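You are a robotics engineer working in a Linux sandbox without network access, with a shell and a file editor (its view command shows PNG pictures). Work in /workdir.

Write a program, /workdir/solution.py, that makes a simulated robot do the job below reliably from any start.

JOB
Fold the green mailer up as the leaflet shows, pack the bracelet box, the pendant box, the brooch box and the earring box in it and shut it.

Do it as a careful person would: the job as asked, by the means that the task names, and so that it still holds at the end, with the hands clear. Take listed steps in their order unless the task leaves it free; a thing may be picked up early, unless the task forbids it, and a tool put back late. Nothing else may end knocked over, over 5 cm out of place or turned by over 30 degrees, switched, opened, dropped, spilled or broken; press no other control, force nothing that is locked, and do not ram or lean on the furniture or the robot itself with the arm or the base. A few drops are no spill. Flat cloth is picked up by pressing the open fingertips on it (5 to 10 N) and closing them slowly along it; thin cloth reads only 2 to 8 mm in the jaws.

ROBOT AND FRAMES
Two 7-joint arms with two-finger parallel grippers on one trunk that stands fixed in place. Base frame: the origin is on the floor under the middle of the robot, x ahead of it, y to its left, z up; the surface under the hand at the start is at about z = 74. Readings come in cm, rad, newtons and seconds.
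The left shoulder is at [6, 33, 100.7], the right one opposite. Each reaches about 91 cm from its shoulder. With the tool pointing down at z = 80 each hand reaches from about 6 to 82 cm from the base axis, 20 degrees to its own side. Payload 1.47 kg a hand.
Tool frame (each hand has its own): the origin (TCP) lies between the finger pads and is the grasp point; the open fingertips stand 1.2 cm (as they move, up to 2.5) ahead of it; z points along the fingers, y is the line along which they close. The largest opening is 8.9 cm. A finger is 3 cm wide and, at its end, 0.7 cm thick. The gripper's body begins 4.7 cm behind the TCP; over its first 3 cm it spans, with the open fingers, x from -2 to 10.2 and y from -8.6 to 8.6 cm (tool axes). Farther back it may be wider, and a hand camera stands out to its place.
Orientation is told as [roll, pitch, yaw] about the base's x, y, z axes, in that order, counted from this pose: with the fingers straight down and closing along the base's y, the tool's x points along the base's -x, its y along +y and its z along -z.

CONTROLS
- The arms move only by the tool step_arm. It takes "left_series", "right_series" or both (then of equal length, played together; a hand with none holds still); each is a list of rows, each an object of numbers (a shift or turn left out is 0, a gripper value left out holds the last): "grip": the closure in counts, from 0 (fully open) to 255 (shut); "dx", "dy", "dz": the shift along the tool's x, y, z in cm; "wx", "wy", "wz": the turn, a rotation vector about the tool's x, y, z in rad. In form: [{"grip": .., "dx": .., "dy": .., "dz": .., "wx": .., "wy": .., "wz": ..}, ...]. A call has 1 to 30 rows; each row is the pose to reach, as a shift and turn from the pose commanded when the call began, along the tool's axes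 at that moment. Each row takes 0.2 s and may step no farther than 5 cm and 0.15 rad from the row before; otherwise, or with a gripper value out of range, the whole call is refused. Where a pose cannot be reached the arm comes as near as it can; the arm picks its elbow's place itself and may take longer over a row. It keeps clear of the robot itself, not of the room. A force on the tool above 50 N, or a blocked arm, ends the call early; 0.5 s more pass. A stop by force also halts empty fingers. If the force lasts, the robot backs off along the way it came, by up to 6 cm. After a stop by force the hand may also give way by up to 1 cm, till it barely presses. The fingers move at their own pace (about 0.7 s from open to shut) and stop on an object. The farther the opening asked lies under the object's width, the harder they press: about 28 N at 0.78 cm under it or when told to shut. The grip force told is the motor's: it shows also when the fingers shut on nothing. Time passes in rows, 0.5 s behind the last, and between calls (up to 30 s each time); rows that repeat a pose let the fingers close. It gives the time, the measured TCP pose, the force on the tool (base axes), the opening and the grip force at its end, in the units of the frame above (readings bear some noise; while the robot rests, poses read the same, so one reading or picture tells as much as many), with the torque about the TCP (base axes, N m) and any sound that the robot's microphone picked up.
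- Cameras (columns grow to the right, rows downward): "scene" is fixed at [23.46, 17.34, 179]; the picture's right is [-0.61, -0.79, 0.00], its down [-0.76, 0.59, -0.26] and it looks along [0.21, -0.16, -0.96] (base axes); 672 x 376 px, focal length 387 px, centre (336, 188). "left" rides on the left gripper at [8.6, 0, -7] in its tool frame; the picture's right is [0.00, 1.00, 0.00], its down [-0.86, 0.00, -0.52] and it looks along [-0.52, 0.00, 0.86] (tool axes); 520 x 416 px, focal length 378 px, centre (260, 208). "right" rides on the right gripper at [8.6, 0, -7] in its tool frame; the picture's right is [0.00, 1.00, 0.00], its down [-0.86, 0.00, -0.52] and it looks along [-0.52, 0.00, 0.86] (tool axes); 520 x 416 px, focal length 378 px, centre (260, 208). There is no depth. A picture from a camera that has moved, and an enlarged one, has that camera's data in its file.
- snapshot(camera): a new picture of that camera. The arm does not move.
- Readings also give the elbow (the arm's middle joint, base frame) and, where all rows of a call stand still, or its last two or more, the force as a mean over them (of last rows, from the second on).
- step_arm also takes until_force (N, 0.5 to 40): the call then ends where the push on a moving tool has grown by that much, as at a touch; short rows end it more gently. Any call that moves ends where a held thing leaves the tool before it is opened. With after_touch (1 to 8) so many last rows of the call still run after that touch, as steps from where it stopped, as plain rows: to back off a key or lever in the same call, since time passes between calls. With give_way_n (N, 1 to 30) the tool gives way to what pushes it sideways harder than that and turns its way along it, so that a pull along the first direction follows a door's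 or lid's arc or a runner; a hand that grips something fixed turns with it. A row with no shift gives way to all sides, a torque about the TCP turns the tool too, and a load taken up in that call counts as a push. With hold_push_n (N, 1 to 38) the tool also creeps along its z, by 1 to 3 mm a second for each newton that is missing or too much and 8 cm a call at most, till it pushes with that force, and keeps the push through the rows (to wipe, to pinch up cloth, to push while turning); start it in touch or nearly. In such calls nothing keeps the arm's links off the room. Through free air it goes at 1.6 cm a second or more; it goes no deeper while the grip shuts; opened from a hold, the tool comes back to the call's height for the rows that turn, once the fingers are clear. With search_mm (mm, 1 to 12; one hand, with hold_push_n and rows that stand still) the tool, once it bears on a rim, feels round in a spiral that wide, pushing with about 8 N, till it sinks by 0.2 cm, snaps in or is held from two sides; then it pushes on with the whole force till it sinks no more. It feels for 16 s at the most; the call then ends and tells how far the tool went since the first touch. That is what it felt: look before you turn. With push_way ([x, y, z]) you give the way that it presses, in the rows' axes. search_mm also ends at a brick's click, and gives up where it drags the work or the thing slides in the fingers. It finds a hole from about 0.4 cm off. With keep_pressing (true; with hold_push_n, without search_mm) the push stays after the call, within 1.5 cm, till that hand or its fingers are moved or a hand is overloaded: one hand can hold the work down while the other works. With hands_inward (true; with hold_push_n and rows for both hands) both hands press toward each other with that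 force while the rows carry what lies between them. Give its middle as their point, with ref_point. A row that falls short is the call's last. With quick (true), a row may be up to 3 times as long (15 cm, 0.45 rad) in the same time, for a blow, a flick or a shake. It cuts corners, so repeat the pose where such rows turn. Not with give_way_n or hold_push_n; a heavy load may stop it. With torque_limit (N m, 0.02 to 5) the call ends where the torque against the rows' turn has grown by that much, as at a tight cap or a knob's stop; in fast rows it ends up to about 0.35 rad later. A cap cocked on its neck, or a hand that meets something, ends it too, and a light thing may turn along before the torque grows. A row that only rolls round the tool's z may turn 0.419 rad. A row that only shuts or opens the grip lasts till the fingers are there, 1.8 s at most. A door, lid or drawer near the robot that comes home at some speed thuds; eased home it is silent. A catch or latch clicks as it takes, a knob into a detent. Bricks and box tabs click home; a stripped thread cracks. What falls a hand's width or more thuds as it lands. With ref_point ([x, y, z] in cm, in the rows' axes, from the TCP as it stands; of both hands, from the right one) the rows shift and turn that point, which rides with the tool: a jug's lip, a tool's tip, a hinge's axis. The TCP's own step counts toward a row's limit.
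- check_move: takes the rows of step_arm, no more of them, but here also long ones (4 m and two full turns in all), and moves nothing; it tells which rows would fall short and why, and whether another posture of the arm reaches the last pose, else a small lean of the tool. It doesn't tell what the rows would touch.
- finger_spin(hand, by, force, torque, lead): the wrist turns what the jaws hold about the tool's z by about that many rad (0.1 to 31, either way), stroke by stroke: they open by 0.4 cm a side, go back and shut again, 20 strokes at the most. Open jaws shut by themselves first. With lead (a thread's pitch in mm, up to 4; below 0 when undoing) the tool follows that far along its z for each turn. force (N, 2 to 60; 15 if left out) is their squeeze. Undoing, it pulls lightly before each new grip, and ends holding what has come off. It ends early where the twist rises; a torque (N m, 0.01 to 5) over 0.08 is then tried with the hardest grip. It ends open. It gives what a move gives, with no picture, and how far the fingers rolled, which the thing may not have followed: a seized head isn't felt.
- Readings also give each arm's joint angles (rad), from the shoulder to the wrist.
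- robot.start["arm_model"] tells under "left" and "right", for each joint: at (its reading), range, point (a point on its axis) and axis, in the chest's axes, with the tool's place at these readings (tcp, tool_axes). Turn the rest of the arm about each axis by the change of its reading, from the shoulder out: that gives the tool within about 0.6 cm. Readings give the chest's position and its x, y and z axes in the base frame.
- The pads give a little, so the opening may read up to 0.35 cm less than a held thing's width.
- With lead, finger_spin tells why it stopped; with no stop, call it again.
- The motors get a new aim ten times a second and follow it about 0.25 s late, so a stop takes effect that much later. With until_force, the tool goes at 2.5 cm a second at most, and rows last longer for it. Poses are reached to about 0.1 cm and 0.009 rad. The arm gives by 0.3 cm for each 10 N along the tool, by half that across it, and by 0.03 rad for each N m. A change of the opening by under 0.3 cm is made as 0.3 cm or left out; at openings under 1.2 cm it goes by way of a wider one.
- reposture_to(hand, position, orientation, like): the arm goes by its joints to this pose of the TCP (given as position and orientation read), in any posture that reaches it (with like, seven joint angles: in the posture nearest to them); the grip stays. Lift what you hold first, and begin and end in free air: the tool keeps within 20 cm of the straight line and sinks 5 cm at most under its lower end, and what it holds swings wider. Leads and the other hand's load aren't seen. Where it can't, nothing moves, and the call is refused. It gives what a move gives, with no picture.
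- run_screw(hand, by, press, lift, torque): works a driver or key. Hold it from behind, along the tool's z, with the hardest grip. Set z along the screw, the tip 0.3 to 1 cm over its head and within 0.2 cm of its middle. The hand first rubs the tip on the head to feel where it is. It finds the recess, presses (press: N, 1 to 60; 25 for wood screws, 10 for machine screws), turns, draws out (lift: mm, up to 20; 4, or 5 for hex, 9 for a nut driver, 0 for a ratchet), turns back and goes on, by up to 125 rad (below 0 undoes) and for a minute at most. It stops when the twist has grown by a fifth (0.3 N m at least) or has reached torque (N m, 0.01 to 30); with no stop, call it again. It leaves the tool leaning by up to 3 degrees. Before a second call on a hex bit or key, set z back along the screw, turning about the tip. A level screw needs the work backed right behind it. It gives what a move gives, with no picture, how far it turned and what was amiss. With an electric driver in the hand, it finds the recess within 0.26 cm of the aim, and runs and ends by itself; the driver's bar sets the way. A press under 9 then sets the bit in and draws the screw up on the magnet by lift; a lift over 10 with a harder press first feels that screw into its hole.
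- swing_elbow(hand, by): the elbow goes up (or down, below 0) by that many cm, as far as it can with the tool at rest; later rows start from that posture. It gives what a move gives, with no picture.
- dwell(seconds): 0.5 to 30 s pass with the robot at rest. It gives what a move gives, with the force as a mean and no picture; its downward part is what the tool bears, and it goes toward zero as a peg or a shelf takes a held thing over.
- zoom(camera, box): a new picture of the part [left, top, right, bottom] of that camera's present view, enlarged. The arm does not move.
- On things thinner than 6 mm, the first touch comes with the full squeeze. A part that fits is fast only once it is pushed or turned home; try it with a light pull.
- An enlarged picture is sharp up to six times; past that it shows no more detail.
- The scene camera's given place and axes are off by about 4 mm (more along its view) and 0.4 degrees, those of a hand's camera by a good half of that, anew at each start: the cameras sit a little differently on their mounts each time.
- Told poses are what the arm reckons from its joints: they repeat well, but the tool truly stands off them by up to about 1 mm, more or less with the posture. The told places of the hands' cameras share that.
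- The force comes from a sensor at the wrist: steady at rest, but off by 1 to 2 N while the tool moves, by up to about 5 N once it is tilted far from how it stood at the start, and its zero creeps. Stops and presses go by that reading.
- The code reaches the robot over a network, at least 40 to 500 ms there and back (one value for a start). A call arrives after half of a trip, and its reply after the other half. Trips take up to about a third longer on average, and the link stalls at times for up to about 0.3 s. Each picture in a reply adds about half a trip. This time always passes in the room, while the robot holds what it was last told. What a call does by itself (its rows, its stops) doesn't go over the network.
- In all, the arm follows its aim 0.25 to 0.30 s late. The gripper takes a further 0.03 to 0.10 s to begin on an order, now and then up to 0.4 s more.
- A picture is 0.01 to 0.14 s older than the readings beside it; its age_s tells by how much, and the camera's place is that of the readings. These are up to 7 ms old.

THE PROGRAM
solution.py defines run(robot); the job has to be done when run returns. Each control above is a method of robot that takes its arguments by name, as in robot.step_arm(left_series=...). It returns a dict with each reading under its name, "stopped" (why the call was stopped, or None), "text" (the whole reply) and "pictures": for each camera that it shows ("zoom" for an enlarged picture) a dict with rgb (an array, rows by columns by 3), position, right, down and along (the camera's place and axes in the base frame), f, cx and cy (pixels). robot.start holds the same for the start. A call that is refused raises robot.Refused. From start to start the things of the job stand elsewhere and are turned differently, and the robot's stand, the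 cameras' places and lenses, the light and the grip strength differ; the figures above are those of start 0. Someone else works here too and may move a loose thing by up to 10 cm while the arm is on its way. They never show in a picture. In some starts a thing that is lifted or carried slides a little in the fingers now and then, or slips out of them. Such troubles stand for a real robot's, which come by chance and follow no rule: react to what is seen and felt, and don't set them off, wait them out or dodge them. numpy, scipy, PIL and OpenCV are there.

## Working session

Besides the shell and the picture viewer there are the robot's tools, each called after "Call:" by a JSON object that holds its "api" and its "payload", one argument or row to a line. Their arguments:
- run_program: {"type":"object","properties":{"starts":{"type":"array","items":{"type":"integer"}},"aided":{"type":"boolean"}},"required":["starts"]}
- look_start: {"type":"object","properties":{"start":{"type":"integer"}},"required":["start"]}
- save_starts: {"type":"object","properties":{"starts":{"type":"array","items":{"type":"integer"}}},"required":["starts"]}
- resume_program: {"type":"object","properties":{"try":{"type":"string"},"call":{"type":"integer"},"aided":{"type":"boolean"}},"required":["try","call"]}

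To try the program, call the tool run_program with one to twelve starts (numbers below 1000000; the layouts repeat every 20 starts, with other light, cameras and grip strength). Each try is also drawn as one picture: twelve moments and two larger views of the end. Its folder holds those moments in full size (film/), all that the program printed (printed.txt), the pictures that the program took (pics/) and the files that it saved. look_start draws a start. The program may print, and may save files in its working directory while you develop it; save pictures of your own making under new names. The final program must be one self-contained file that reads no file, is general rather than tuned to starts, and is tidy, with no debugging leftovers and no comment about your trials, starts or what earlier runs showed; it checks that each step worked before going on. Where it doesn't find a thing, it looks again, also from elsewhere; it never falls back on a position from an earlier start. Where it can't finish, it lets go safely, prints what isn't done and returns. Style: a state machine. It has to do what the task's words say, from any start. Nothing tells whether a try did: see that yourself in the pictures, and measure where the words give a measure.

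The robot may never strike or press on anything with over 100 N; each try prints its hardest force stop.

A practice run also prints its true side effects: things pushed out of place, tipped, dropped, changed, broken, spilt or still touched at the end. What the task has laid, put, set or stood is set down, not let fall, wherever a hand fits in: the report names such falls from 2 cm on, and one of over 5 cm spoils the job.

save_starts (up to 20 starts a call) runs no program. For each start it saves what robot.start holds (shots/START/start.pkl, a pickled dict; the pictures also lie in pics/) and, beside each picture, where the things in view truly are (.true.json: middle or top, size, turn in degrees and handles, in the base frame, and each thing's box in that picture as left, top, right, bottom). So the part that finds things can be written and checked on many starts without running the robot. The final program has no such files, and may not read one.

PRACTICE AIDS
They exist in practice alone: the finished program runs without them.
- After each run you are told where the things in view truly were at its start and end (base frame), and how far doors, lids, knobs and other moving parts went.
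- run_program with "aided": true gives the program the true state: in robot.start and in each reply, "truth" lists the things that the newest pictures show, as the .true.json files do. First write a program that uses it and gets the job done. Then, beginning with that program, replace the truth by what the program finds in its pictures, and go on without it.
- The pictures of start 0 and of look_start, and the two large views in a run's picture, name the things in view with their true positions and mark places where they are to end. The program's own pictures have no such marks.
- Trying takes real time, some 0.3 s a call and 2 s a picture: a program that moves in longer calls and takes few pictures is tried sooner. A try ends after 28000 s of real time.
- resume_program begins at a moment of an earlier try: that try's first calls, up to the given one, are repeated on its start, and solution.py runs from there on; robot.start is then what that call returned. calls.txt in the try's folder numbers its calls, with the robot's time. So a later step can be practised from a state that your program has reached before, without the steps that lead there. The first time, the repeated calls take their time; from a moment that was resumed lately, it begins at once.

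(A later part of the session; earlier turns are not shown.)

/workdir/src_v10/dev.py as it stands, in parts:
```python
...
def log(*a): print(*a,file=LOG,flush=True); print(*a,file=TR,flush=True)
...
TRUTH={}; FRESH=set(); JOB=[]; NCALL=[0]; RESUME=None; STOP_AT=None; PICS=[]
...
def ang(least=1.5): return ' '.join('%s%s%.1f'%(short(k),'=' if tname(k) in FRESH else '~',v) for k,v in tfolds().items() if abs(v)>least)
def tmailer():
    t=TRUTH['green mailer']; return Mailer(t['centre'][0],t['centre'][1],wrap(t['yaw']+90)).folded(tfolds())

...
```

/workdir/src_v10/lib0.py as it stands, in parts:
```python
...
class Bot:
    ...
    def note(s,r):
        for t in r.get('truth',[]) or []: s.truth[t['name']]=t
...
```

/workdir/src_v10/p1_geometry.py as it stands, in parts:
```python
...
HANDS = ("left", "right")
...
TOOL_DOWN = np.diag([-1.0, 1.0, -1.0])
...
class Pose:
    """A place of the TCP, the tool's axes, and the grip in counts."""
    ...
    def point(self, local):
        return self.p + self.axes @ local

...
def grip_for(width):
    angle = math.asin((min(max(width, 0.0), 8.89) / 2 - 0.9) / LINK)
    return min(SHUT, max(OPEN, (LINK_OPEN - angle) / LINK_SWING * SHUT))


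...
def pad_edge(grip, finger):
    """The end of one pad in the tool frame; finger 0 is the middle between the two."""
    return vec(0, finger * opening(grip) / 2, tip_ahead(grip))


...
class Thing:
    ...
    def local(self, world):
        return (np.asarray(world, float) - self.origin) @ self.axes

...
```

```bash
cd /workdir && cat src/p7*.py
```

```text
# ----------------------------------------------------------------------------- the job

class State(enum.Enum):
    SURVEY = "find the mailer and the boxes"
    CLEAR = "clear the room for folding"
    BREAK_IN = "break in the long creases"
    BACK_WALL = "raise the back wall"
    FRONT_WALL = "raise the front wall"
    EARS = "fold the ears in"
    LOOSEN = "raise the side flaps"
    LEFT_WALL = "roll the left wall down"
    RIGHT_WALL = "roll the right wall down"
    PACK = "pack the boxes"
    LID_FLAPS = "fold the tuck flap and the wings"
    SHUT = "shut the lid"
    DONE = "done"


TURNS_ALLOWED = collections.defaultdict(lambda: 8, {State.CLEAR: 16, State.PACK: 24, State.LID_FLAPS: 14})
TROUBLES_IN_A_ROW = 4
LONG_WALLS = [("back",), ("front",)]


def flap(side):
    return tuple((part, side) for part in ("outer", "top", "inner"))


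class Job:
    """The state machine. A state looks at what is there; it passes on if its work is done, else it acts and looks again."""

    def __init__(self, robot):
        self.rig = Rig(robot)
        self.sight = Sight(self.rig)
        self.folder, self.packer = Folder(self.rig, self.sight), Packer(self.rig, self.sight)
        self.turns, self.done = collections.Counter(), set()
        self.overfold = {"back": None, "front": None}
        self.flat_place = self.bench = None

    def run(self, state=State.SURVEY):
        troubles = 0
        while state is not State.DONE and self.turns[state] < TURNS_ALLOWED[state] and troubles < TROUBLES_IN_A_ROW:
            self.turns[state] += 1
            try:
                self.let_go()
                state, troubles = getattr(self, state.name.lower())(), 0
            except Exception as trouble:  # whatever it is, the hands are freed and the work is looked at anew
                print(f"Trying to {state.value}: {trouble}.")
                self.sight.latest.clear()
                troubles += 1
        if state is not State.DONE:
            for _ in range(3):
                with contextlib.suppress(Trouble, self.rig.robot.Refused):
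                    self.let_go()
            print("Not done:", "; ".join(s.value for s in list(State)[list(State).index(state):-1]) + ".")

    def let_go(self):
        """Frees both hands, the one that holds the mailer down last."""
        self.rig.planned = {}
        if self.packer.holder:
            self.packer.put_back(self.folder.mailer)
        for hand in sorted(HANDS, key=lambda hand: hand != self.rig.moved_last):
            self.rig.withdraw(hand)

    def look(self, groups, from_above=False):
        """Measures the mailer's place and some creases; gives the angles of all."""
        self.folder.mailer = self.sight.find_mailer(self.folder.mailer, groups, from_above)
        return self.folder.mailer.folds

    def look_at_lid(self):
        return self.look([("lid",), ("tuck",), (("wing", 1),), (("wing", -1),)], from_above=True)

    def look_at_walls(self):
        """Ears that are folded in do not show against the card, so each is taken for that until it is seen."""
        self.assume(dict.fromkeys(EARS, 75.0))
        return self.look(LONG_WALLS + [(ear,) for ear in EARS])

    def assume(self, folds):
        """Notes the angles of creases that the cameras cannot measure."""
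        self.folder.mailer = self.folder.mailer.folded(folds)

    def off_bench(self):
        mailer = self.folder.mailer
        return np.linalg.norm(mailer.origin - self.bench.origin) > 2.5 or abs(mailer.yaw) > 6

    def aside(self):
        """Where the left arm has room to roll the left wall down."""
        y = np.clip(self.rig.room_width["left"] - 70, -17, -13)
        return Mailer(max(50, self.bench.origin[0]), y, 0)

    def box(self, name):
        self.packer.boxes[name] = self.packer.boxes[name] or self.sight.find_box(name)
        return self.packer.boxes[name]

    def spots(self, box, kept_clear, near):
        """Some places on the table with room for a box and the fingers, the nearest to a point first."""
        table, radius = self.sight.table, np.linalg.norm(box.size) / 2
        others = table.under(self.packer.others(box), 0)
        reach = np.minimum(*[np.linalg.norm(table.cells - arm.points[1, :2], axis=2) for arm in self.rig.arms.values()])
        fitting = (table.room(table.free & ~others) > radius + 2) & (table.room(~kept_clear) > radius + 0.5) & (reach < 68)
        costs = np.linalg.norm(table.cells - near, axis=2) + 1.5 * np.abs(reach - np.clip(reach, 34, 56))
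        spots = []
        for spot in table.cells[fitting][np.argsort(costs[fitting])]:
            if len(spots) < 5 and all(np.linalg.norm(spot - other) > 7 for other in spots):
                spots.append(spot)
        return spots

    def survey(self):
        self.folder.mailer, self.packer.boxes = self.sight.survey(1 + self.turns[State.SURVEY])
        near, far = self.sight.table.free_stretch(14)
        self.rig.room_width["left"] = max(OWN_WIDTH["left"], self.sight.table.left_edge())
        y = min(0.0, self.rig.room_width["left"] - 52)
        self.flat_place = Mailer(max(near + 8, min(44, far - 31)), y, 0)
        self.bench = Mailer(max(44, near + 8), y, 0)
        return State.CLEAR

    def folding_room(self):
        """The cells that the flat mailer and the low parts of the hands will sweep."""
        table, blank = self.sight.table, self.folder.mailer
        sweep = [a.towards(b, t) for a, b in ((blank, self.flat_place), (self.flat_place, self.bench)) for t in span(0, 1, 0.1)]
        fields = [place.world([(x, y, 0) for x, y in mirrored([(near, half), (far, half)])]) for place, near, far, half in
                  ((blank, -16, 0, 7), (self.flat_place, -18, 0, 7), (self.bench, -14, 14, 28), (self.aside(), -8, 8, 16))]
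        return table.under(sweep, 1.0) | table.cover(fields)

    def clear(self):
        self.look([])
        room = self.folding_room()
        for box in [self.box(name) for name in BOX_SIZES]:
            if (self.sight.table.under([box], 0) & room).any():
                places = [box.placed(*spot, box.yaw) for spot in self.spots(box, room, box.origin[:2])]
                self.packer.shift_box(box, places, self.folder.mailer)
                return State.CLEAR
        return State.BREAK_IN

    def break_in(self):
        folds = self.look([("front",), ("back",), ("base", "back"), ("front",)])
        if folds["base"] > 10:
            self.folder.rock_onto_base()
            return State.BREAK_IN
        self.assume({"base": 0.0})
        if folds["back"] > 15 and folds["front"] > 12:
            return State.BACK_WALL
        self.folder.break_back_crease(self.flat_place)
        return State.BREAK_IN

    def next_overfold(self, wall):
        """How far to fold a long wall over: by as much more as it stands short of upright. None if it will do."""
        angle, last = self.look_at_walls()[wall], self.overfold[wall]
        if angle > 79.5:
            return None
        self.overfold[wall] = 150.5 if last is None or angle < 60 else min(162.0, last + (83 - angle) / 2)
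        return self.overfold[wall]

    def back_wall(self):
        angle = self.next_overfold("back")
        if angle is None:
            return State.FRONT_WALL
        self.folder.raise_back_wall(angle)
        return State.BACK_WALL

    def front_wall(self):
        angle = self.next_overfold("front")
        if angle is None:
            return State.EARS
        self.folder.raise_front_wall(angle)
        return State.FRONT_WALL

    def ears(self):
        folds = self.look_at_walls()
        if self.off_bench():
            self.folder.slide_to(self.bench)
            return State.EARS
        for side in (1, -1):
            if ("ears", side) not in self.done or min(folds["front ear", side], folds["back ear", side]) < 15:
                self.folder.fold_ears(side)
                self.done.add(("ears", side))
                return State.EARS
        self.assume(dict.fromkeys(EARS, 75.0))
        return State.LOOSEN

    def loosen(self):
        if self.look([*LONG_WALLS, flap(-1)[:1], flap(-1)[1:]])["outer", -1] > 15:
            return State.LEFT_WALL
        if self.off_bench():
            self.folder.slide_to(self.bench)
        else:
            self.folder.loosen_flap(-1)
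        return State.LOOSEN

    def side_wall(self, side, place):
        """True if the wall of one side is locked: it stands, and has clicked or has been pressed twice."""
        folds = self.look([*LONG_WALLS, flap(side), flap(side)[:1], flap(side)[1:], flap(-side)[:1]])
        if self.turns["locking", side] >= 2 and folds["outer", side] > 80:
            self.assume(dict.fromkeys([*flap(side), ("front ear", side), ("back ear", side)], 90.0))
            return True
        self.turns["locking", side] += 2 if self.folder.fold_side(side, place) else 1
        self.assume(dict.fromkeys(flap(side), 90.0))
        return False

    def left_wall(self):
        return State.RIGHT_WALL if self.side_wall(1, self.aside()) else State.LEFT_WALL

    def right_wall(self):
        return State.PACK if self.side_wall(-1, self.bench) else State.RIGHT_WALL

    def pack(self):
        self.look([("lid",)])
        mailer, name = self.folder.mailer, next(name for name in SLOTS if name not in self.done)
        if self.packer.boxes[name] is None and self.sight.in_tray(name, mailer):
            if self.packer.crossing:
                self.folder.clear_rim(self.packer.crossing)
            self.done.add(name)
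            return State.LID_FLAPS if self.done >= set(SLOTS) else State.PACK
        box, table, benched = self.box(name), self.sight.table, mailer.towards(self.bench, 1)
        side = math.copysign(1, benched.local(box.origin)[1])
        in_the_way = (table.under([box], 0) & table.under([benched], 2.5)).any()
        option = None if in_the_way or self.off_bench() else self.packer.packing_option(box, mailer, 0.3 + 0.7 * self.turns[name])
        if option:
            self.packer.pack_box(box, option, mailer)
        elif in_the_way != self.off_bench():  # the tray makes room for the hand, or comes back
            self.packer.boxes[name] = None
            self.folder.slide_to(self.bench.shifted(0, -9 * side * in_the_way))
        else:
            self.turns[name] += 1
            spots = self.spots(box, table.under([mailer, benched], 6), benched.world((4, 22 * side, 0))[:2])
            self.packer.make_handy(box, spots, mailer)
        return State.PACK

    def lid_flaps(self):
        folds = self.look_at_lid()
        if self.off_bench():
            self.folder.slide_to(self.bench)
            return State.LID_FLAPS
        for crease, least in (("tuck", 27), (("wing", -1), 80), (("wing", 1), 80)):
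            if folds[crease] < least and self.turns[crease] < 3:
                self.turns[crease] += 1
                if crease == "tuck":
                    self.folder.break_tuck(-1)
                    self.assume({"tuck": 58.0})
                else:
                    self.folder.fold_wing(crease[1])
                return State.LID_FLAPS
        return State.SHUT

    def shut(self):
        lid = self.look([("lid",), ("tuck",)])["lid"]
        if lid > 80 and "lid" in self.done:
            return State.DONE
        if lid < 30:
            self.folder.swing_lid(1)
        else:
            self.folder.come_onto_lid(1)
        self.assume({"lid": 90.0, "tuck": 90.0, ("wing", 1): 90.0, ("wing", -1): 90.0})
        self.folder.press_lid(1)
        self.done.add("lid")
        return State.SHUT


def run(robot):
    Job(robot).run()
```

```bash
cd /workdir && cat src/p2*.py; cat src/dev.py; cat mk.sh tr.sh tt.sh
```

```text
# ----------------------------------------------------------------------------- moving the robot

class Trouble(Exception):
    """A step could not be done."""


Course = collections.namedtuple("Course", "mark start balls work")
CRUISE, GIVE = 27.0, 0.03
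OWN_WIDTH = {"left": 48.5, "right": 64.0}  # how far out the arms go without need


class Rig:
    """The two arms: keeps track of what they were told and turns paths of poses into calls."""

    def __init__(self, robot):
        self.robot, self.reply = robot, robot.start
        chest = np.array(self.reply["chest position"])
        self.arms = {h: ArmModel(SIDE[h], self.reply["arm_model"][h], chest, self.reply["chest axes"]) for h in HANDS}
        self.aims, self.planned, self.rest, self.moved_last = {}, {}, {}, None
        self.room_width = {"left": OWN_WIDTH["left"], "right": math.inf}
        self.rest_place = {h: vec(42, 29 * SIDE[h], TABLE + CRUISE + 2) for h in HANDS}
        for hand, arm in self.arms.items():
            self.sync(hand, grip_for(self.width(hand)))
            pose = Pose(self.rest_place[hand], rot_z(-90 * SIDE[hand]) @ TOOL_DOWN, OPEN)
            self.rest[hand] = arm.solve(pose, vec(0, -0.4, 0, 2.2, 0, 1.3, 1.6))

    def width(self, hand):
        return self.reply[hand + "_gripper_width"]

    def squeezes(self, hand):
        return self.reply[hand + "_grip_force"] > 4

    def force(self, hand):
        return np.array(self.reply[hand + "_ft_force"])

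    def joints(self, hand):
        return np.array(self.reply[hand + "_joint angles"])

    def pose(self, hand):
        axes = Rotation.from_euler("xyz", self.reply[hand + "_orientation"]).as_matrix() @ TOOL_DOWN
        return Pose(self.reply[hand + "_position"], axes, grip_for(self.width(hand)))

    def sync(self, hand, grip=None):
        """Takes the measured pose for the commanded one."""
        self.aims[hand] = self.pose(hand).with_grip(self.aims[hand].grip if grip is None else grip)

    def call(self, name, **arguments):
        self.reply = getattr(self.robot, name)(**arguments)
        return self.reply

    def picture(self, camera):
        return self.robot.snapshot(camera=camera)["pictures"][camera]

    def heard(self, sound):
        return sound in self.reply["text"]

    def rows(self, paths, step, turn):
        """The paths cut into equally many poses, no farther apart than a step."""
        now, rows = {h: self.aims[h] for h in paths}, {h: [] for h in paths}
        for i in range(max(map(len, paths.values()))):
            goals = {h: path[min(i, len(path) - 1)] for h, path in paths.items()}
            gaps = np.array([now[h].gap(goal) for h, goal in goals.items()])
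            count = max(1, math.ceil((gaps / (step, turn)).max() - 1e-6))
            for h, goal in goals.items():
                rows[h] += [now[h].towards(goal, (k + 1) / count) for k in range(count)]
            now = goals
        return rows

    def series(self, hand, poses):
        start, series = self.aims[hand], []
        for pose in poses:
            values = [*(pose.p - start.p) @ start.axes, *rotvec(start.axes.T @ pose.axes), pose.grip]
            series.append({k: round(float(v), 5) for k, v in zip(("dx", "dy", "dz", "wx", "wy", "wz", "grip"), values)})
        return series

    def move(self, paths, step=4.0, turn=0.13, **options):
        """Plays paths (lists of poses, by hand) together. True if it ended at a touch that was asked for."""
        rows, self.moved_last = self.rows(paths, step, turn), next(iter(paths))
        for hand, poses in rows.items():
            postures = self.arms[hand].follow(poses, self.joints(hand))
            if postures is not None and not self.within_room(hand, postures, 0.0):
                raise Trouble("an arm would come too near the wall")
        while any(rows.values()):
            count = min(30, int(2.8 / turn), *map(len, rows.values()))
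            self.call("step_arm", **{h + "_series": self.series(h, r[:count]) for h, r in rows.items()}, **options)
            stop, short = self.reply["stopped"], "out of reach" in self.reply["text"]
            if stop and "left the tool" in stop:
                count = min(count, int(re.search(r"row (\d+)", stop).group(1)))
            for hand, poses in rows.items():
                self.aims[hand] = poses[count - 1]
                free = np.linalg.norm(self.force(hand)) < 3.5
                if stop or short or free and self.aims[hand].gap(self.pose(hand))[0] > 0.25:
                    self.sync(hand)
                elif "hold_push_n" in options:
                    self.sync(hand)
                    self.aims[hand] = self.aims[hand].moved(-GIVE * self.force(hand))
            if short:
                raise Trouble("an arm fell short of its way")
            rows = {h: r[count:] for h, r in rows.items()}
            if stop and "left the tool" in stop:
                rows = self.rows(rows, step, turn)
            elif stop and "until_force" in options and "limit" not in stop:
                return True
            elif stop:
                raise Trouble(stop.split(";")[0])
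        return False

    def go(self, hand, *poses, **options):
        return self.move({hand: list(poses)}, **options)

    def shift(self, hand, by, **options):
        return self.go(hand, self.aims[hand].moved(by), **options)

    def grip(self, hand, grip):
        self.go(hand, self.aims[hand].with_grip(grip))

    def push(self, hand, force, way, poses=None, rows=8, **options):
        """Presses along a way with a steady force, standing still or following poses."""
        way = [float(v) for v in way @ self.aims[hand].axes]
        return self.move({hand: poses or [self.aims[hand]] * rows}, hold_push_n=force, push_way=way, **options)

    def reposture(self, hand, joints):
        """Takes an arm to a posture; a call that is refused is made again."""
        tcp, tool, _, _ = self.arms[hand].forward(joints)
        goal = dict(position=tcp.tolist(), orientation=Rotation.from_matrix(tool @ TOOL_DOWN).as_euler("xyz").tolist())
        for _ in range(3):
            try:
                stop = self.call("reposture_to", hand=hand, like=joints.tolist(), **goal)["stopped"]
            except self.robot.Refused as refusal:
                stop = str(refusal)
                continue
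            self.sync(hand)
            if not stop:
                return
            if "left the tool" not in stop:
                break
        raise Trouble(stop.split(";")[0])

    def above(self, pose):
        return Pose((*pose.p[:2], max(TABLE + CRUISE, pose.p[2])), pose.axes, pose.grip)

    def within_room(self, hand, postures, margin):
        """Whether some postures keep an arm off the side wall, or at least bring it no nearer."""
        balls = np.array([self.arms[hand].balls(joints) for joints in (self.joints(hand), *postures)])
        out = (balls[..., 1] * SIDE[hand] + BALL_RADII).max(1)
        return out.max() < max(self.room_width[hand] - margin, out[0] + 0.2)

    def can_go(self, hand, pose, then_rest=False):
        postures = self.arms[hand].follow(in_steps([self.aims[hand], pose], 4, 0.2), self.joints(hand))
        if postures is not None and then_rest:
            postures = [*postures, *np.linspace(postures[-1], self.rest[hand], 9)]
        return postures is not None and self.within_room(hand, postures, 0.8)

    def rooms(self, hand, balls):
        """Marks for how clear an arm keeps of the side wall, of its own shoulder, of the table and of the trunk."""
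        out, elbow = (balls[..., 1] * SIDE[hand] + BALL_RADII).max(), balls[:, AT_ELBOW]
        return (self.room_width[hand] - 0.8 - out, 0.8 + (OWN_WIDTH[hand] - 1.6 - out) / 12,
                (np.linalg.norm(balls[:, FROM_WRIST, None] - balls[:, None, AT_SHOULDER], axis=3).min() - 11) / 4,
                (balls[:, AT_ELBOW.start:ARM_BALLS, 2].min() - TABLE - 6) / 4, (balls[..., 0].min() + 14) / 4,
                (np.maximum(elbow[..., 0], elbow[..., 1] * SIDE[hand]).min() - 17) / 4)

    def courses(self, hand, path):
        """The ways in which an arm can go from rest along a path, each with a mark (1 is good, under 0 is bad)."""
        arm, found, top = self.arms[hand], [], self.above(path[0])
        down, work = in_steps([top, path[0]], 7, 0.25), in_steps(path, 7, 0.25)
        for seed in arm.seeds(top, self.rest[hand]):
            first = arm.solve(top, seed)
            for joints in [] if first is None else arm.swivels(top, first):
                on = arm.follow(down + work[1:], joints)
                if on is None:
                    continue
                lead = np.linspace(self.rest[hand], joints, 7)
                balls = np.array([arm.balls(j) for j in (*lead, *on)])
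                swerve = np.array([arm.forward(j)[0] for j in lead]) - np.linspace(self.rest_place[hand], top.p, 7)
                mark = min(1.0, *self.rooms(hand, balls), (np.minimum(on - arm.low, arm.high - on).min() - 0.06) / 0.2,
                           (1.0 - np.abs(np.diff(on, axis=0)).max()) / 0.5,
                           (17 - np.linalg.norm(swerve, axis=1).max()) / 5, (swerve[:, 2].min() + 4) / 2)
                found.append(Course(mark - 0.03 * np.linalg.norm((joints - self.rest[hand])[:6]), joints, balls, len(work)))
        return found

    def plan(self, paths):
        """The best courses for one path, or for two of which the second is gone while the first is under way."""
        options = [self.courses(hand, path) for hand, path in paths.items()]
        for hand in set(HANDS) - set(paths):
            options.insert(0, [Course(1.0, None, self.arms[hand].balls(self.joints(hand))[None], 1)])
        best = -math.inf, None
        for courses in itertools.product(*options):
            mark = min(course.mark for course in courses) + 0.1 * sum(course.mark for course in courses)
            if mark > best[0]:
                first, second = courses
                gaps = np.linalg.norm(first.balls[-first.work:, None, :, None] - second.balls[:, None], axis=4)
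                gaps[..., ARM_BALLS:, ARM_BALLS:] = np.inf
                mark = min(mark, ((gaps - BALL_RADII[:, None] - BALL_RADII).min() + 1) / 4)
            if mark > best[0]:
                best = mark, courses[-len(paths):]
        return best

    def choose(self, options, paths_of, least=-0.3):
        """Picks the option whose paths suit the arms best; come() then takes the postures planned for them."""
        best = least, None, None
        for option in options:
            paths = paths_of(option)
            mark, courses = self.plan(paths)
            if mark > best[0]:
                best = mark, option, dict(zip(paths, courses))
            if mark > 0.8:
                break
        if best[2] is None:
            raise Trouble("the arms cannot reach the work")
        self.planned = best[2]
        return best[1]

    def come(self, hand, pose, gap=3.0):
        """From rest to a little over a pose."""
        if hand in self.planned:
            self.reposture(hand, self.planned.pop(hand).start)
        self.go(hand, self.above(pose), *[pose.moved(UP * (gap + h)) for h in (4.5, 2.5, 1, 0)])

    def retire(self, hand):
        """Straight up, then to rest with open fingers. Where the elbow would swing out too far, it is drawn in bit by bit."""
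        self.sync(hand)
        arm, top = self.arms[hand], self.above(self.aims[hand])
        if not self.can_go(hand, top, then_rest=True):  # the wrist's roll is eased off its limit on the way
            top = Pose(top.p, arm.forward(self.joints(hand) * (1, 1, 1, 1, 1, 1, 0.75))[1], top.grip)
        for pose in in_steps([self.aims[hand], top], 3, 0.3)[1:] + [top] * 3:
            if self.can_go(hand, top, then_rest=True):
                self.go(hand, top, top.with_grip(OPEN))
                break
            joints = arm.solve(pose, self.joints(hand))
            postures = [] if joints is None else [j for j in arm.swivels(pose, joints, 1) if self.within_room(hand, [j], 0.8)]
            if postures:
                self.reposture(hand, min(postures, key=lambda j: np.linalg.norm((j - self.rest[hand])[:6])))
        else:
            self.grip(hand, OPEN)
        self.reposture(hand, self.rest[hand])

    def withdraw(self, hand):
        """Lets go of the mailer and backs away to rest, from wherever the hand is."""
        self.sync(hand)
        if self.aims[hand].grip == SHUT and self.width(hand) > 0.12:
            self.grip(hand, grip_for(self.width(hand) + 2))
        pose = self.aims[hand]
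        if pose.p[2] < TABLE + CRUISE - 3:
            backs = (pose.moved(pose.axes[:, 2] * -length) for length in (7, 5, 3, 1))
            self.go(hand, next((back for back in backs if self.can_go(hand, back)), pose), step=1.5)
        if np.abs(self.joints(hand) - self.rest[hand]).max() > 0.1 or self.width(hand) < 8.5:
            self.retire(hand)


np.set_printoptions(precision=2, suppress=True, linewidth=200)
import pickle, time, traceback, base64, zlib
LOG=open('log.txt','w'); TX=open('texts.txt','w'); TR=open('trace.txt','w')
def log(*a): print(*a,file=LOG,flush=True); print(*a,file=TR,flush=True)
def trace(*a): print(*a,file=TR,flush=True)
TRUTH={}; FRESH=set(); JOB=[]; NCALL=[0]; RESUME=None; STOP_AT=None; PICS=[]
def note(r):
    new={t['name']:t for t in r.get('truth',[]) or []}
    TRUTH.update(new)
    if 'green mailer' not in new: return
    FRESH.clear(); FRESH.update(new)
    ax=rot_z(new['green mailer']['yaw']+90); c=np.array(new['green mailer']['centre'])
    flat=c[2]<74.35
    def put(k,v):
        if tname(k) not in new and flat: TRUTH[tname(k)]={'now':v}; FRESH.add(tname(k))
    def up(k,end):
        a=np.array(new[tname(k)]['axis'])@ax*k[1]*end; return math.degrees(math.atan2(a[2],end*a[0]))
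    for s in (1,-1):
        for w,end in (('front',-1),('back',1)):
            if tname((w+' ear',s)) in new: put(w,up((w+' ear',s),end))
        if tname(('top',s)) in new:
            p=(np.array(new[tname(('top',s))]['pivot'])-c)@ax; put(('outer',s),math.degrees(math.atan2(p[2],s*p[1]-9.83)))
    for s in (1,-1):
        if tname(('wing',s)) in new and tname('back') in TRUTH: put('lid',wrap(up(('wing',s),1)-TRUTH[tname('back')]['now']))
NAMES={'base':'base','front':'front wall','back':'back wall','lid':'lid','tuck':'tuck flap','front ear':'front ear','back ear':'back ear','outer':'outer wall','top':'wall top','inner':'inner wall','wing':'lid wing'}
def tname(k): return 'green mailer '+(NAMES[k] if isinstance(k,str) else HAND[k[1]]+' '+NAMES[k[0]])
def tfolds(): return {k:TRUTH[tname(k)]['now'] for k in PANELS if k!='base' and tname(k) in TRUTH}
def short(k): return k[:2] if isinstance(k,str) else HAND[k[1]][0].upper()+''.join(w[0] for w in k[0].split())
def ang(least=1.5): return ' '.join('%s%s%.1f'%(short(k),'=' if tname(k) in FRESH else '~',v) for k,v in tfolds().items() if abs(v)>least)
def tmailer():
    t=TRUTH['green mailer']; return Mailer(t['centre'][0],t['centre'][1],wrap(t['yaw']+90)).folded(tfolds())

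class Proxy:
    def __init__(s,r):
        s.r=r; s.Refused=r.Refused; s.start=r.start
        if not r.start.get('arm_model'): s.start=dict(r.start); s.start['arm_model']=RESUME['arms']
    def __getattr__(s,name):
        def f(**a):
            NCALL[0]+=1; old={n:t['centre'] for n,t in TRUTH.items() if n in (*BOX_SIZES,'green mailer')}
            r=getattr(s.r,name)(**a); note(r); print('#',NCALL[0],name,r['text'],file=TX,flush=True)
            if name=='snapshot':
                PICS.append(dict(n=NCALL[0],cam=a['camera'],pic={k:np.array(v) for k,v in dict(r['pictures'][a['camera']]).items()},reply={k:v for k,v in JOB[0].rig.reply.items() if k.startswith(('left_','right_'))})); del PICS[:-9]
                return r
            j=JOB[0]; j.rig.reply=r; m=j.folder.mailer or Mailer(0,0,0)
            for h in HANDS:
                if h+'_series' in a or a.get('hand')==h:
                    p=j.rig.pose(h); t=TRUTH.get('green mailer')
                    trace('   #%d'%NCALL[0],name[:4],h[0],len(a.get(h+'_series',[])),m.local(p.point(pad_edge(p.grip,0))),'F',np.round(j.rig.force(h)@m.axes,1),'w%.2f'%j.rig.width(h),
                          *['%s=%g'%(k[:5],v) for k,v in a.items() if k in('hold_push_n','until_force')],*(['|',m.local(t['centre']),'%.0f'%wrap(t['yaw']+90-m.yaw),ang()] if t else []))
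            for l in r['text'].split('\n'):
                if 'out of reach' in l: log('   SHORT #%d'%NCALL[0],l[40:160])
                if 'leant' in l: log('   LEANT #%d'%NCALL[0],l[-70:])
                if l.startswith('heard'): log('   #%d'%NCALL[0],l)
            if r.get('stopped') and not ('until_force' in a and 'limit' not in r['stopped']): (trace if 'left the tool' in r['stopped'] and not j.packer.holder else log)('   STOP #%d'%NCALL[0],r['stopped'][:90])
            for n,c in old.items():
                d=np.linalg.norm(np.array(TRUTH[n]['centre'])-c)
                if d>1.5: trace('   MOVED #%d'%NCALL[0],n,c,TRUTH[n]['centre'])
            return r
        return f
def thing_state(t): return t and (t.name,*t.origin,t.yaw,dict(t.folds))
def thing_from(s): return s and (Mailer(s[1],s[2],s[4]).folded(s[5]) if s[0]=='mailer' else Box(s[0],s[1:4],s[4]))
def job_state(j,name):
    return dict(state=name,n=NCALL[0],arms=j.robot.start['arm_model'],mailer=thing_state(j.folder.mailer),boxes={n:thing_state(b) for n,b in j.packer.boxes.items()},
        cams={n:(c.error,c.wood) for n,c in j.sight.cameras.items()},free=np.packbits(j.sight.table.free),bare=np.packbits(j.sight.table.bare),turns={k:v for k,v in j.turns.items() if not isinstance(k,State)},done=set(j.done),overfold=dict(j.overfold),places=[thing_state(j.flat_place),thing_state(j.bench)])
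def restore(j,s):
    NCALL[0]=s['n']; j.folder.mailer=thing_from(s['mailer']); j.packer.boxes={n:thing_from(b) for n,b in s['boxes'].items()}
    for n,c in j.sight.cameras.items(): c.error,c.wood=s['cams'][n]
    j.sight.table.free=np.unpackbits(s['free'])[:170*250].reshape(170,250)>0; j.sight.table.bare=np.unpackbits(s.get('bare',s['free']))[:170*250].reshape(170,250)>0; j.turns.update(s.get('turns',{})); j.done=s['done']; j.overfold=s['overfold']; j.flat_place,j.bench=map(thing_from,s['places']); j.rig.room_width['left']=max(48.5,j.sight.table.left_edge())
STATES={}
class Halt(BaseException): pass
def wrap_state(name):
    f=getattr(Job,name)
    def g(j):
        STATES[NCALL[0]]=job_state(j,name); pickle.dump(STATES,open('states.pkl','wb'))
        if STOP_AT==name: raise Halt()
        log('%s #%d t%.0f'%(name.upper(),NCALL[0],j.rig.reply['time_s']))
        try: return f(j)
        except Exception as e:
            log('  !!',repr(e)[:150],'#%d'%NCALL[0]); pickle.dump(PICS,open('pics_%d.pkl'%NCALL[0],'wb'))
            if not isinstance(e,Trouble): log(traceback.format_exc()[-700:])
            raise
    setattr(Job,name,g)
for _s in list(State)[:-1]: wrap_state(_s.name.lower())
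def after(cls,name,show):
    f=getattr(cls,name)
    def g(*a,**k):
        r=f(*a,**k); show(r,*a); return r
    setattr(cls,name,g)
def show_mailer(m,sight,guess=None,groups=(),above=0):
    t=TRUTH.get('green mailer'); T=tfolds()
    log('   seen',np.round(vec(*m.origin[:2],m.yaw),1),'L%.2f'%likeness(m,list(sight.latest.values())),*(['err',np.round(vec(*(m.origin[:2]-t['centre'][:2]),wrap(m.yaw-t['yaw']-90)),1)] if t else []),
        *['%s %.0f%s'%(short(k),m.folds[k],'(%.0f)'%T[k] if tname(k) in FRESH else '') for k in dict.fromkeys(itertools.chain(*groups))])
    trace('   truth',ang())
    if KEEP: pickle.dump(PICS[-4 if above else -3:],open('look_%d.pkl'%NCALL[0],'wb'))
KEEP=False
after(Sight,'find_mailer',show_mailer); after(Sight,'survey',lambda r,s,n: (show_mailer(r[0],s),log('   stretch',s.table.free_stretch(14))))
def show_box(b,s,name,views,*e):
    t=TRUTH.get(name); (log if b and b.stands else trace)('   box',name,len(views),b and b.stands and '!! STANDS' or '',b and np.round(vec(*b.origin[:2],b.yaw),1),*(['err',np.round(vec(*(b.origin[:2]-t['centre'][:2]),wrap(b.yaw-t['yaw'],90)),1)] if t and b else []))
after(Sight,'box_in',show_box)
after(Packer,'slide_in_hand',lambda r,*a: trace('   slide',r)); after(Sight,'in_tray',lambda r,s,n,m: log('   in',r))
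def show_put(r,p,box,*a):
    t=TRUTH.get(box.name); m=JOB[0].folder.mailer
    log('   put',box.name[:3],np.round(box.origin[:2]),*([m.local(t['centre']),'%.0f'%wrap(t['yaw']-m.yaw,90)] if t else []))
after(Packer,"pack_box",show_put); after(Packer,'shift_box',show_put)
_likeness=likeness
def likeness(t,v):
    import sys; r=_likeness(t,v); n=sys._getframe(1).f_code.co_name
    if n in ('pick','slide_in_hand'): trace('   like',n,t.name[:3],'%.2f'%r)
    return r
_choose=Rig.choose
def choose(rig,options,paths_of,*a):
    marks=[]; plan=rig.plan
    def p(paths): r=plan(paths); marks.append(round(r[0],1)); return r
    rig.plan=p
    try: r=_choose(rig,options,paths_of,*a); return r
    finally:
        del rig.plan
        if marks: (log if max(marks)<0.1 else trace)('   marks',*marks)
Rig.choose=choose
def run(robot):
    note(robot.start); t0=time.time(); j=Job(Proxy(robot)); j.robot=j.rig.robot; JOB.append(j)
    try:
        if RESUME: restore(j,RESUME); j.run(State[RESUME['state'].upper().replace('TUCK','LID_FLAPS')])
        else: j.run()
    except Halt: pass
    log('END #%d t%.0f real %.0f cpu %.0f'%(NCALL[0],j.rig.reply['time_s'],time.time()-t0,time.process_time()),ang())
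#!/bin/bash
# ./mk.sh [final] | ./mk.sh [stop=STATE] [resume=RUN:CALL] [keep]
cd /workdir; cat src/p[1-7]_*.py > solution.py
if [ "$1" != final ]; then cat src/dev.py >> solution.py
python3 - "$@" <<'P' >> solution.py
import sys,pickle,glob,base64,zlib
for a in sys.argv[1:]:
    k,_,v=a.partition('=')
    if k=='stop': print('STOP_AT=%r'%v)
    if k=='keep': print('KEEP=True')
    if k=='add': print(open(v).read())
    if k=='resume':
        r,n=v.split(':'); s=pickle.load(open(glob.glob('runs/%s*/states.pkl'%r)[0],'rb'))[int(n)]
        print('RESUME=pickle.loads(zlib.decompress(base64.b64decode(%r)))'%base64.b64encode(zlib.compress(pickle.dumps(s))).decode())
P
fi
python3 -c "import ast;ast.parse(open('solution.py').read())"; python3 -m pyflakes solution.py 2>/dev/null | head
#!/bin/bash
# ./tr.sh run from to [hide regex]
cd /workdir; awk -v a=$2 -v b=$3 'match($0,/#[0-9]+/){n=substr($0,RSTART+1,RLENGTH-1)+0} n>=a&&n<=b' runs/$1*/trace.txt | sed 's/ [A-Za-z]*~[-0-9.]*//g; s/  */ /g; s/\[ /[/g; s/ \]/]/g; s/\. / /g; s/\.\]/]/g; s/ step / /' | if [ -n "$4" ]; then sed -E "s/ ($4)=[-0-9.]*//g"; else cat; fi
#!/bin/bash
# ./tt.sh [hide regex] : whole trace of the newest run
cd /workdir; d=runs/$(ls runs|tail -1); sed 's/ [A-Za-z]*~[-0-9.]*//g; s/  */ /g; s/\[ /[/g; s/ \]/]/g; s/\. / /g; s/\.\]/]/g; s/ step / /' $d/trace.txt | sed -E "s/ (${1:-zzz})=[-0-9.]*//g" | cut -c1-200
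```

```bash
cd /workdir && cat runs/098_start140/printed.txt; sed -n 215,270p runs/098_start140/calls.txt | cut -c1-220; ls runs/098_start140 runs/098_start140/film
```

```text
Trying to roll the left wall down: stopped in row 6 (left hand): the force on the tool passed its limit at 55 N (the readings are from after the stop).
Trying to roll the left wall down: the fingers read 4.20 cm on the side wall.
Not done: roll the left wall down; roll the right wall down; pack the boxes; fold the tuck flap and the wings; shut the lid.
215 464.4 s step_arm
216 465.9 s step_arm
217 468.0 s step_arm
218 473.6 s reposture_to
219 473.7 s snapshot
220 474.0 s snapshot
221 474.3 s snapshot
222 486.8 s reposture_to
223 488.9 s step_arm
224 489.1 s snapshot
225 489.3 s snapshot
226 492.7 s step_arm
227 493.5 s step_arm
228 496.2 s step_arm
229 502.6 s reposture_to
230 505.1 s step_arm
231 506.6 s step_arm
232 507.9 s step_arm
233 509.4 s step_arm
234 514.0 s step_arm
235 518.8 s step_arm
236 523.7 s step_arm
237 525.3 s step_arm
238 527.1 s step_arm
239 528.5 s step_arm
240 530.5 s step_arm
241 535.7 s reposture_to
242 536.8 s step_arm
243 538.5 s step_arm
244 540.7 s step_arm
245 546.7 s reposture_to
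246 546.9 s snapshot
247 547.1 s snapshot
248 547.4 s snapshot
249 556.9 s reposture_to
250 558.9 s step_arm
251 559.1 s snapshot
252 559.3 s snapshot
253 562.7 s step_arm
254 563.6 s step_arm
255 564.4 s step_arm
256 570.5 s reposture_to
257 572.8 s step_arm
258 573.9 s step_arm
259 576.4 s step_arm
260 581.0 s step_arm
261 583.7 s step_arm
262 584.6 s step_arm
263 586.1 s step_arm
264 586.9 s step_arm
265 590.8 s step_arm
266 592.6 s step_arm
267 594.7 s step_arm
268 600.0 s reposture_to
269 601.5 s step_arm
270 603.2 s step_arm
runs/098_start140:
calls.txt
film
film.png
pics
printed.txt
solution.py

runs/098_start140/film:
00_0s.png
01_70s.png
02_109s.png
03_202s.png
04_352s.png
05_431s.png
06_547s.png
07_624s.png
08_769s.png
09_914s.png
10_974s.png
11_1045s.png
```

```bash
cd /workdir && ./mk.sh stop=right_wall
```

```text
(no output)
```

Call:
{"api": "run_program", "payload": {
  "starts": [140],
  "aided": true
}}

```text
start 140: the program ran to its end; ended at 569 s after 255 calls; force stops 0; side effects: none; picture: runs/099_start140/film.png
truly, at the start (base frame, cm): green mailer middle [35.7, 1.6, 74.1], turned -126.0 degrees; bracelet box middle [36.1, 38.7, 74.8], turned -138.0 degrees; green mailer inside top [36.1, 1.3, 74.3], turned -126.0 degrees; pendant box middle [59.0, -26.3, 74.8], turned 133.0 degrees; brooch box middle [29.7, -32.3, 74.8], turned -165.0 degrees; earring box middle [60.0, 17.8, 74.8], turned -160.0 degrees; green mailer left wall top middle [45.1, 14.6, 74.1], turned to 0.0 degrees (shut 90.0, open 0.0); green mailer left outer wall middle [43.2, 12.0, 74.1], turned to -0.0 degrees (shut 90.0, open 0.0); green mailer left inner wall middle [47.0, 17.3, 74.1], turned to 0.0 degrees (shut 90.0, open 0.0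); green mailer left front ear middle [35.9, 16.2, 74.1], turned to -0.0 degrees (shut 90.0, open 0.0); green mailer left back ear middle [49.6, 6.4, 74.1], turned to 0.0 degrees (shut 90.0, open 0.0); green mailer right lid wing middle [43.3, -17.3, 74.1], turned to 0.0 degrees (shut 90.0, open 0.0); green mailer right back ear middle [35.6, -13.1, 74.1], turned to 0.0 degrees (shut 90.0, open 0.0); green mailer lid middle [49.6, -8.4, 74.1], turned to -0.0 degrees (shut 90.0, open 0.0); green mailer front wall middle [28.8, 6.6, 74.1], turned to 0.0 degrees (shut 90.0, open 0.0); green mailer back wall middle [42.7, -3.5, 74.1], turned to -0.0 degrees (shut 90.0, open 0.0)
truly, at the end (base frame, cm): green mailer middle [49.6, -13.8, 74.1], turned -89.0 degrees; bracelet box middle [36.1, 38.7, 74.8], turned -138.0 degrees; green mailer inside top [50.0, -13.8, 74.3], turned -89.0 degrees; pendant box middle [62.5, -27.1, 74.8], turned 133.0 degrees; brooch box middle [29.7, -32.3, 74.8], turned -165.0 degrees; earring box middle [61.9, 19.5, 74.8], turned -160.0 degrees; green mailer tuck flap middle [55.5, -13.7, 93.6], turned to 1.1 degrees (shut 90.0, open 0.0); green mailer right lid wing middle [55.7, -24.6, 85.6], turned to 0.2 degrees (shut 90.0, open 0.0); green mailer right inner wall middle [50.0, -31.8, 79.1], turned to 1.2 degrees (shut 90.0, open 0.0); green mailer lid middle [55.5, -13.7, 85.5], turned to 0.2 degrees (shut 90.0, open 0.0); green mailer right wall top middle [49.9, -29.0, 77.3], turned to 1.1 degrees (shut 90.0, open 0.0); green mailer right front ear middle [46.6, -23.7, 77.0], turned to 82.4 degrees (shut 90.0, open 0.0); green mailer right outer wall middle [49.9, -26.2, 75.7], turned to 30.6 degrees (shut 90.0, open 0.0); green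 mailer right back ear middle [53.0, -23.6, 77.0], turned to 82.4 degrees (shut 90.0, open 0.0); green mailer front wall middle [43.9, -13.9, 77.1], turned to 89.0 degrees (shut 90.0, open 0.0); gold box neck middle [48.0, -45.0, 75.7], turned -84.0 degrees
truly, parts that move: green mailer left wall top turns from 90 (shut) to 0 (open) degrees: 0 at the start, 0 to 99 on the way, 90.2 at the end; green mailer left outer wall turns from 90 (shut) to 0 (open) degrees: -0 at the start, -0 to 90.5 on the way, 89.5 at the end; green mailer left inner wall turns from 90 (shut) to 0 (open) degrees: 0 at the start, 0 to 108.7 on the way, 89.1 at the end; green mailer left front ear turns from 90 (shut) to 0 (open) degrees: -0 at the start, -29 to 149.4 on the way, 89.5 at the end; green mailer left back ear turns from 90 (shut) to 0 (open) degrees: 0 at the start, -32.8 to 144.3 on the way, 89.5 at the end; green mailer right lid wing turns from 90 (shut) to 0 (open) degrees: 0 at the start, 0 to 0.3 on the way, 0.2 at the end; green mailer right back ear turns from 90 (shut) to 0 (open) degrees: 0 at the start, -32.8 to 145.3 on the way, 82.4 at the end; green mailer lid turns from 90 (shut) to 0 (open) degrees: -0 at the start, -0 to 8.6 on the way, 0.2 at the end
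```

```bash
cd /workdir && ./tr.sh 099 215 260 | cut -c1-200; diff <(cut -d' ' -f1,4 runs/099_start140/calls.txt | head -237) <(cut -d' ' -f1,4 runs/098_start140/calls.txt| head -237) | head
```

```text
 #215 l 1 [0.27 9.49 1.24] F [-0.7 -0.2 0.3] w3.27 | [-0.01 -0.05 0.1] 0 fr=80.0 ba=80.1 Lfe=75.8 Lbe=73.3 Rfe=77.0
 #216 l 4 [0.31 9.51 9.34] F [-0.5 -0.3 0.3] w3.27 | [-0.01 -0.05 0.1] 0 fr=80.0 ba=80.0 Lfe=75.8 Lbe=73.3
 #217 l 5 [0.12 9.47 25.75] F [-0.7 -0.2 0.2] w8.88 | [-0.01 -0.05 0.1] 0 fr=80.0 ba=80.0 Lfe=75.8 Lbe=73.3
 #218 repo l 0 [-2.34 28.96 27.79] F [-0.9 -0.5 0.3] w8.88 | [-0.01 -0.05 0.1] 0 fr=80.2 Lfe=75.8 Rfe=77.0 Ro=40.3
LOOSEN #218 t483
 seen [44.2 0.1 -0.4] L0.95 err [-0 0.1 -0.4] ba 80 fr 81(80) Ro 39(40) Rt 1(1) Ri 4(1)
 truth fr=80.2 Lfe=75.8 Rfe=77.0 Ro=40.3
LEFT_WALL #221 t483
 seen [44.2 0.1 -0.3] L0.95 err [-0 0.1 -0.3] ba 80 fr 81(80) Lo -1(1) Lt 1(0) Li 2(-0) Ro 39(40)
 truth fr=80.2 Lfe=75.8 Rfe=77.0 Ro=40.3
 marks 1.2
 #222 repo r 0 [-0.47 -10.03 25.76] F [0.3 -0.6 -0.2] w8.88 | [0.01 -0.07 0.1] 0 fr=80.0 ba=80.0 Rfe=77.0 Rbe=76.5 Ro=40.3
 #223 r 7 [-0.01 -9.46 8.52] F [0.6 -0.7 -0.2] w3.27 | [0.01 -0.07 0.1] 0 fr=80.0 ba=80.0 Rfe=77.0 Rbe=76.5 Ro=40.3
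 #226 r 8 [0.27 -9.31 1.41] F [0.9 -0.3 0.9] w0.33 | [0.1 0.23 0.2] -1 fr=79.2 ba=79.0 Lfe=75.6 Rfe=88.7 Rbe=89.0 Ro=30.4
 #227 r 1 [0.26 -9.31 1.41] F [1.2 -0.1 1.3] w0.33 | [0.1 0.23 0.2] -1 fr=79.3 ba=79.0 Lfe=75.6 Rfe=88.8 Rbe=89.0 Ro=30.4
 #228 r 10 [6.15 -22.3 1.39] F [-1.8 0.8 5.8] w0.33 | [5.98 -12.74 0.2] -1 fr=79.4 ba=79.2 Lfe=75.6 Rfe=88.2 Rbe=88.3 Ro=30.5
 MOVED #228 green mailer [44.3, 0.3, 74.2] [50.1, -12.7, 74.2]
 marks 0.5
 #229 repo l 0 [0.04 17.29 25.87] F [-0.5 -0.2 -0.1] w8.88 | [0.1 0.3 0.1] -1 fr=79.5 ba=79.2 Rfe=88.2 Rbe=88.3 Ro=30.5
 #230 l 9 [0.1 19.18 3.38] F [-0.5 -0.2 0.2] w8.88 | [0.1 0.2 0.1] -1 fr=79.6 ba=79.0 Lfe=75.6 Lbe=73.0 Rfe=88.3 Rbe=88.4 Ro=30.5
 #231 l 4 [0.12 19.17 2.36] F [-0.6 -0.3 -0.1] w8.88 | [0 0.2 1.8] -1 Lfe=75.6 Lbe=73.0 Rfe=88.5 Rbe=88.7 Ro=30.5
 #231 r 4 [0.16 -9.35 3.13] F [0.4 -0.8 -0.8] w0.33 | [0 0.2 1.8] -1 Lfe=75.6 Lbe=73.0 Rfe=88.5 Rbe=88.7 Ro=30.5
 MOVED #231 green mailer [50.1, -12.8, 74.1] [50.0, -12.8, 75.8]
 #232 l 3 [0.17 17.36 2.3] F [-0.8 2.5 0.2] w8.88 | [0.1 -0.2 1.8] -1 Lfe=75.6 Lbe=73.0 Rfe=90.8 Rbe=90.9 Ro=30.5
 #233 r 4 [0.27 -9.45 1.38] F [1.3 -3 1.6] w0.33 | [0.1 -0.1 0.2] -1 fr=79.6 ba=79.0 Lfe=75.6 Lbe=73.0 Lo=4.7 Lt=2.8 Li=2.4 Rfe=91.4 Rbe=91.5 Ro=30.5
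 MOVED #233 green mailer [50.1, -13.2, 75.8] [50.1, -13.1, 74.2]
 #234 l 20 [-0.48 5.92 9.34] F [-1 1.1 0.1] w8.88 | [-0.1 -0.1 0.2] 0 fr=79.6 ba=79.6 Lfe=89.0 Lbe=89.0 Lo=87.8 Lt=3.6 Li=2.4 Rfe=91.8 Rbe=91.6 Ro=30.5
 #235 r 20 [0.29 -9.32 0.52] F [-5.6 -3.8 19.3] w0.33 hold_=20 | [-0.1 -0.1 0.2] 1 fr=89.4 ba=88.9 Lfe=89.4 Lbe=89.3 Lo=88.0 Lt=3.3 Li=2.4 Rfe=92.3 Rbe=92.1 Ro=30.5
 #236 l 21 [-0.21 7.71 5.4] F [0.2 0 1.6] w4.29 | [0 -0.1 0.1] 0 fr=89.4 ba=89.4 Lfe=89.6 Lbe=89.6 Lo=89.9 Lt=89.8 Li=8.3 Rfe=92.3 Rbe=92.2 Ro=30.5
 #237 l 7 [-0.09 8.42 1.36] F [0 -0.3 0.5] w2.79 | [0 -0.1 0.1] 1 fr=89.4 ba=89.4 Lfe=89.8 Lbe=89.8 Lo=90.3 Lt=99.0 Li=59.4 Rfe=92.3 Rbe=92.1 Ro=30.5
 STOP #237 stopped in row 7 (left hand): the held thing left the tool; the commanded pose is now the 
 #238 r 1 [0.24 -9.37 0.52] F [2.3 -2.2 1.8] w0.33 | [-0.1 -0.1 0.1] 0 fr=89.4 ba=89.4 Lfe=89.7 Lbe=89.7 Lo=90.2 Lt=99.0 Li=59.4 Rfe=92.3 Rbe=92.2 Ro=29.7
 #239 l 5 [-0.1 9.47 1.48] F [-1.4 1.5 5.3] w0.93 | [-0.1 0 0.1] 0 fr=88.9 ba=88.9 Lfe=89.5 Lbe=89.5 Lo=89.9 Lt=71.4 Li=108.7 Rfe=92.2 Rbe=92.1 Ro=29.4
 #240 l 1 [-0.11 9.46 1.47] F [-1.6 1.1 4.8] w0.93 | [-0.1 0 0.2] 0 fr=88.9 ba=88.9 Lfe=89.5 Lbe=89.5 Lo=89.9 Lt=71.9 Li=108.2 Rfe=92.1 Rbe=92.1 Ro=29.4
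 #241 l 8 [-0.12 9.42 1.38] F [-10.1 9.5 27.6] w0.93 hold_=28 | [-0.1 -0.1 0.1] 0 fr=88.9 ba=88.9 Lfe=89.8 Lbe=89.8 Lo=90.3 Lt=78.7 Li=101.6 Rfe=92.1 Rbe=92.1 Ro=29.4
 #242 l 1 [-0.1 9.37 1.37] F [-0.6 -0.4 0.1] w2.73 | [-0.2 0 0.2] 1 fr=88.9 ba=88.9 Lfe=89.5 Lbe=89.5 Lo=89.6 Lt=79.8 Li=99.4 Rfe=92.0 Rbe=91.9 Ro=29.4
 #243 l 6 [-0.41 9.72 8.02] F [-0.5 -0.1 0.2] w2.73 | [-0.3 0 0.2] 1 fr=88.9 ba=88.9 Lfe=89.5 Lbe=89.5 Lo=89.6 Lt=79.8 Li=99.4 Rfe=92.0 Rbe=91.7 Ro=29.4
 #244 l 3 [-0.29 9.43 6.88] F [-0.5 -0.4 0.3] w0.00 | [-0.3 0 0.2] 1 fr=88.9 ba=88.9 Lfe=89.5 Lbe=89.5 Lo=89.6 Lt=79.8 Li=99.4 Rfe=92.0 Rbe=91.7 Ro=29.3
 #245 l 8 [-0.25 9.3 6.29] F [-7.1 6.2 21.3] w0.00 hold_=21 | [-0.3 0 0.1] 1 fr=88.9 ba=88.9 Lfe=90.1 Lbe=90.1 Lo=90.5 Lt=90.4 Li=90.0 Rfe=91.9 Rbe=91.7 Ro=29.3
 #245 heard: click, click
 #246 l 3 [-0.64 9.79 7.3] F [-0.4 -0.4 0] w0.00 | [-0.3 0 0.2] 1 fr=88.9 ba=88.9 Lfe=89.5 Lbe=89.5 Lo=89.5 Lt=90.2 Li=89.1 Rfe=91.9 Rbe=91.7 Ro=29.3
 #247 l 6 [-0.79 9.79 25.83] F [-0.5 -0.3 0] w8.88 | [-0.3 0 0.2] 1 fr=89.0 ba=88.9 Rfe=91.9 Rbe=91.6 Ro=29.2
 #248 repo l 0 [-8 42.02 27.77] F [-0.6 -0.4 0.2] w8.88 | [-0.3 0 0.2] 1 fr=89.0 ba=89.0 Li=89.1 Rfe=91.9 Rbe=91.6 Ro=29.1
 #249 r 1 [0.14 -9.27 0.64] F [0.6 0.2 2.6] w3.09 | [-0.4 -1.3 0.1] 2 fr=89.0 ba=89.0 Li=89.1 Rfe=91.6 Rbe=90.8 Ro=27.8
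 #250 r 4 [0.18 -9.36 8.34] F [0.4 -0.8 -0.3] w3.09 | [-0.4 -0.8 0.1] 1 fr=89.0 ba=89.0 Rfe=82.4 Rbe=82.4 Ro=30.6
 #251 r 6 [0.03 -9.33 25.85] F [0.3 -0.7 -0.2] w8.88 | [-0.4 -0.8 0.1] 1 fr=88.9 ba=89.0 Rfe=82.4 Rbe=82.4 Ro=30.6
 #252 repo r 0 [-7.97 -16.03 27.77] F [0.6 -0.8 -0.1] w8.88 | [-0.4 -0.8 0.1] 1 fr=89.0 ba=88.9 Rfe=82.4 Rbe=82.4 Ro=30.6
LEFT_WALL #252 t568
 seen [49.7 -13.7 1.1] L0.93 err [0.1 0.1 0.1] ba 89(89) fr 87(89) Lo 90 Lt 90 Li 90 Ro 28(31)
 truth fr=89.0 ba=88.9 Rfe=82.4 Rbe=82.4 Ro=30.6
END #255 t568 real 763 cpu 76 fr=89.0 ba=88.9 Rfe=82.4 Rbe=82.4 Ro=30.6
```

```bash
cd /workdir && cat > src/x_peek.py <<'E'
def run(robot):
    note(robot.start); log(robot.start['text']); log(ang())
    for c in ('scene','left','right'):
        r=robot.snapshot(camera=c); note(r); log(c,ang())
    t=TRUTH['green mailer']; log(t)
    m=tmailer()
    for h in HANDS:
        r=robot.start
        p=Pose(r[h+'_position'],Rotation.from_euler('xyz',r[h+'_orientation']).as_matrix()@TOOL_DOWN,grip_for(r[h+'_gripper_width']))
        log(h,m.local(p.point(pad_edge(p.grip,0))),r[h+'_ft_force'],r[h+'_gripper_width'])
E
./mk.sh add=src/x_peek.py
```

```text
(no output)
```

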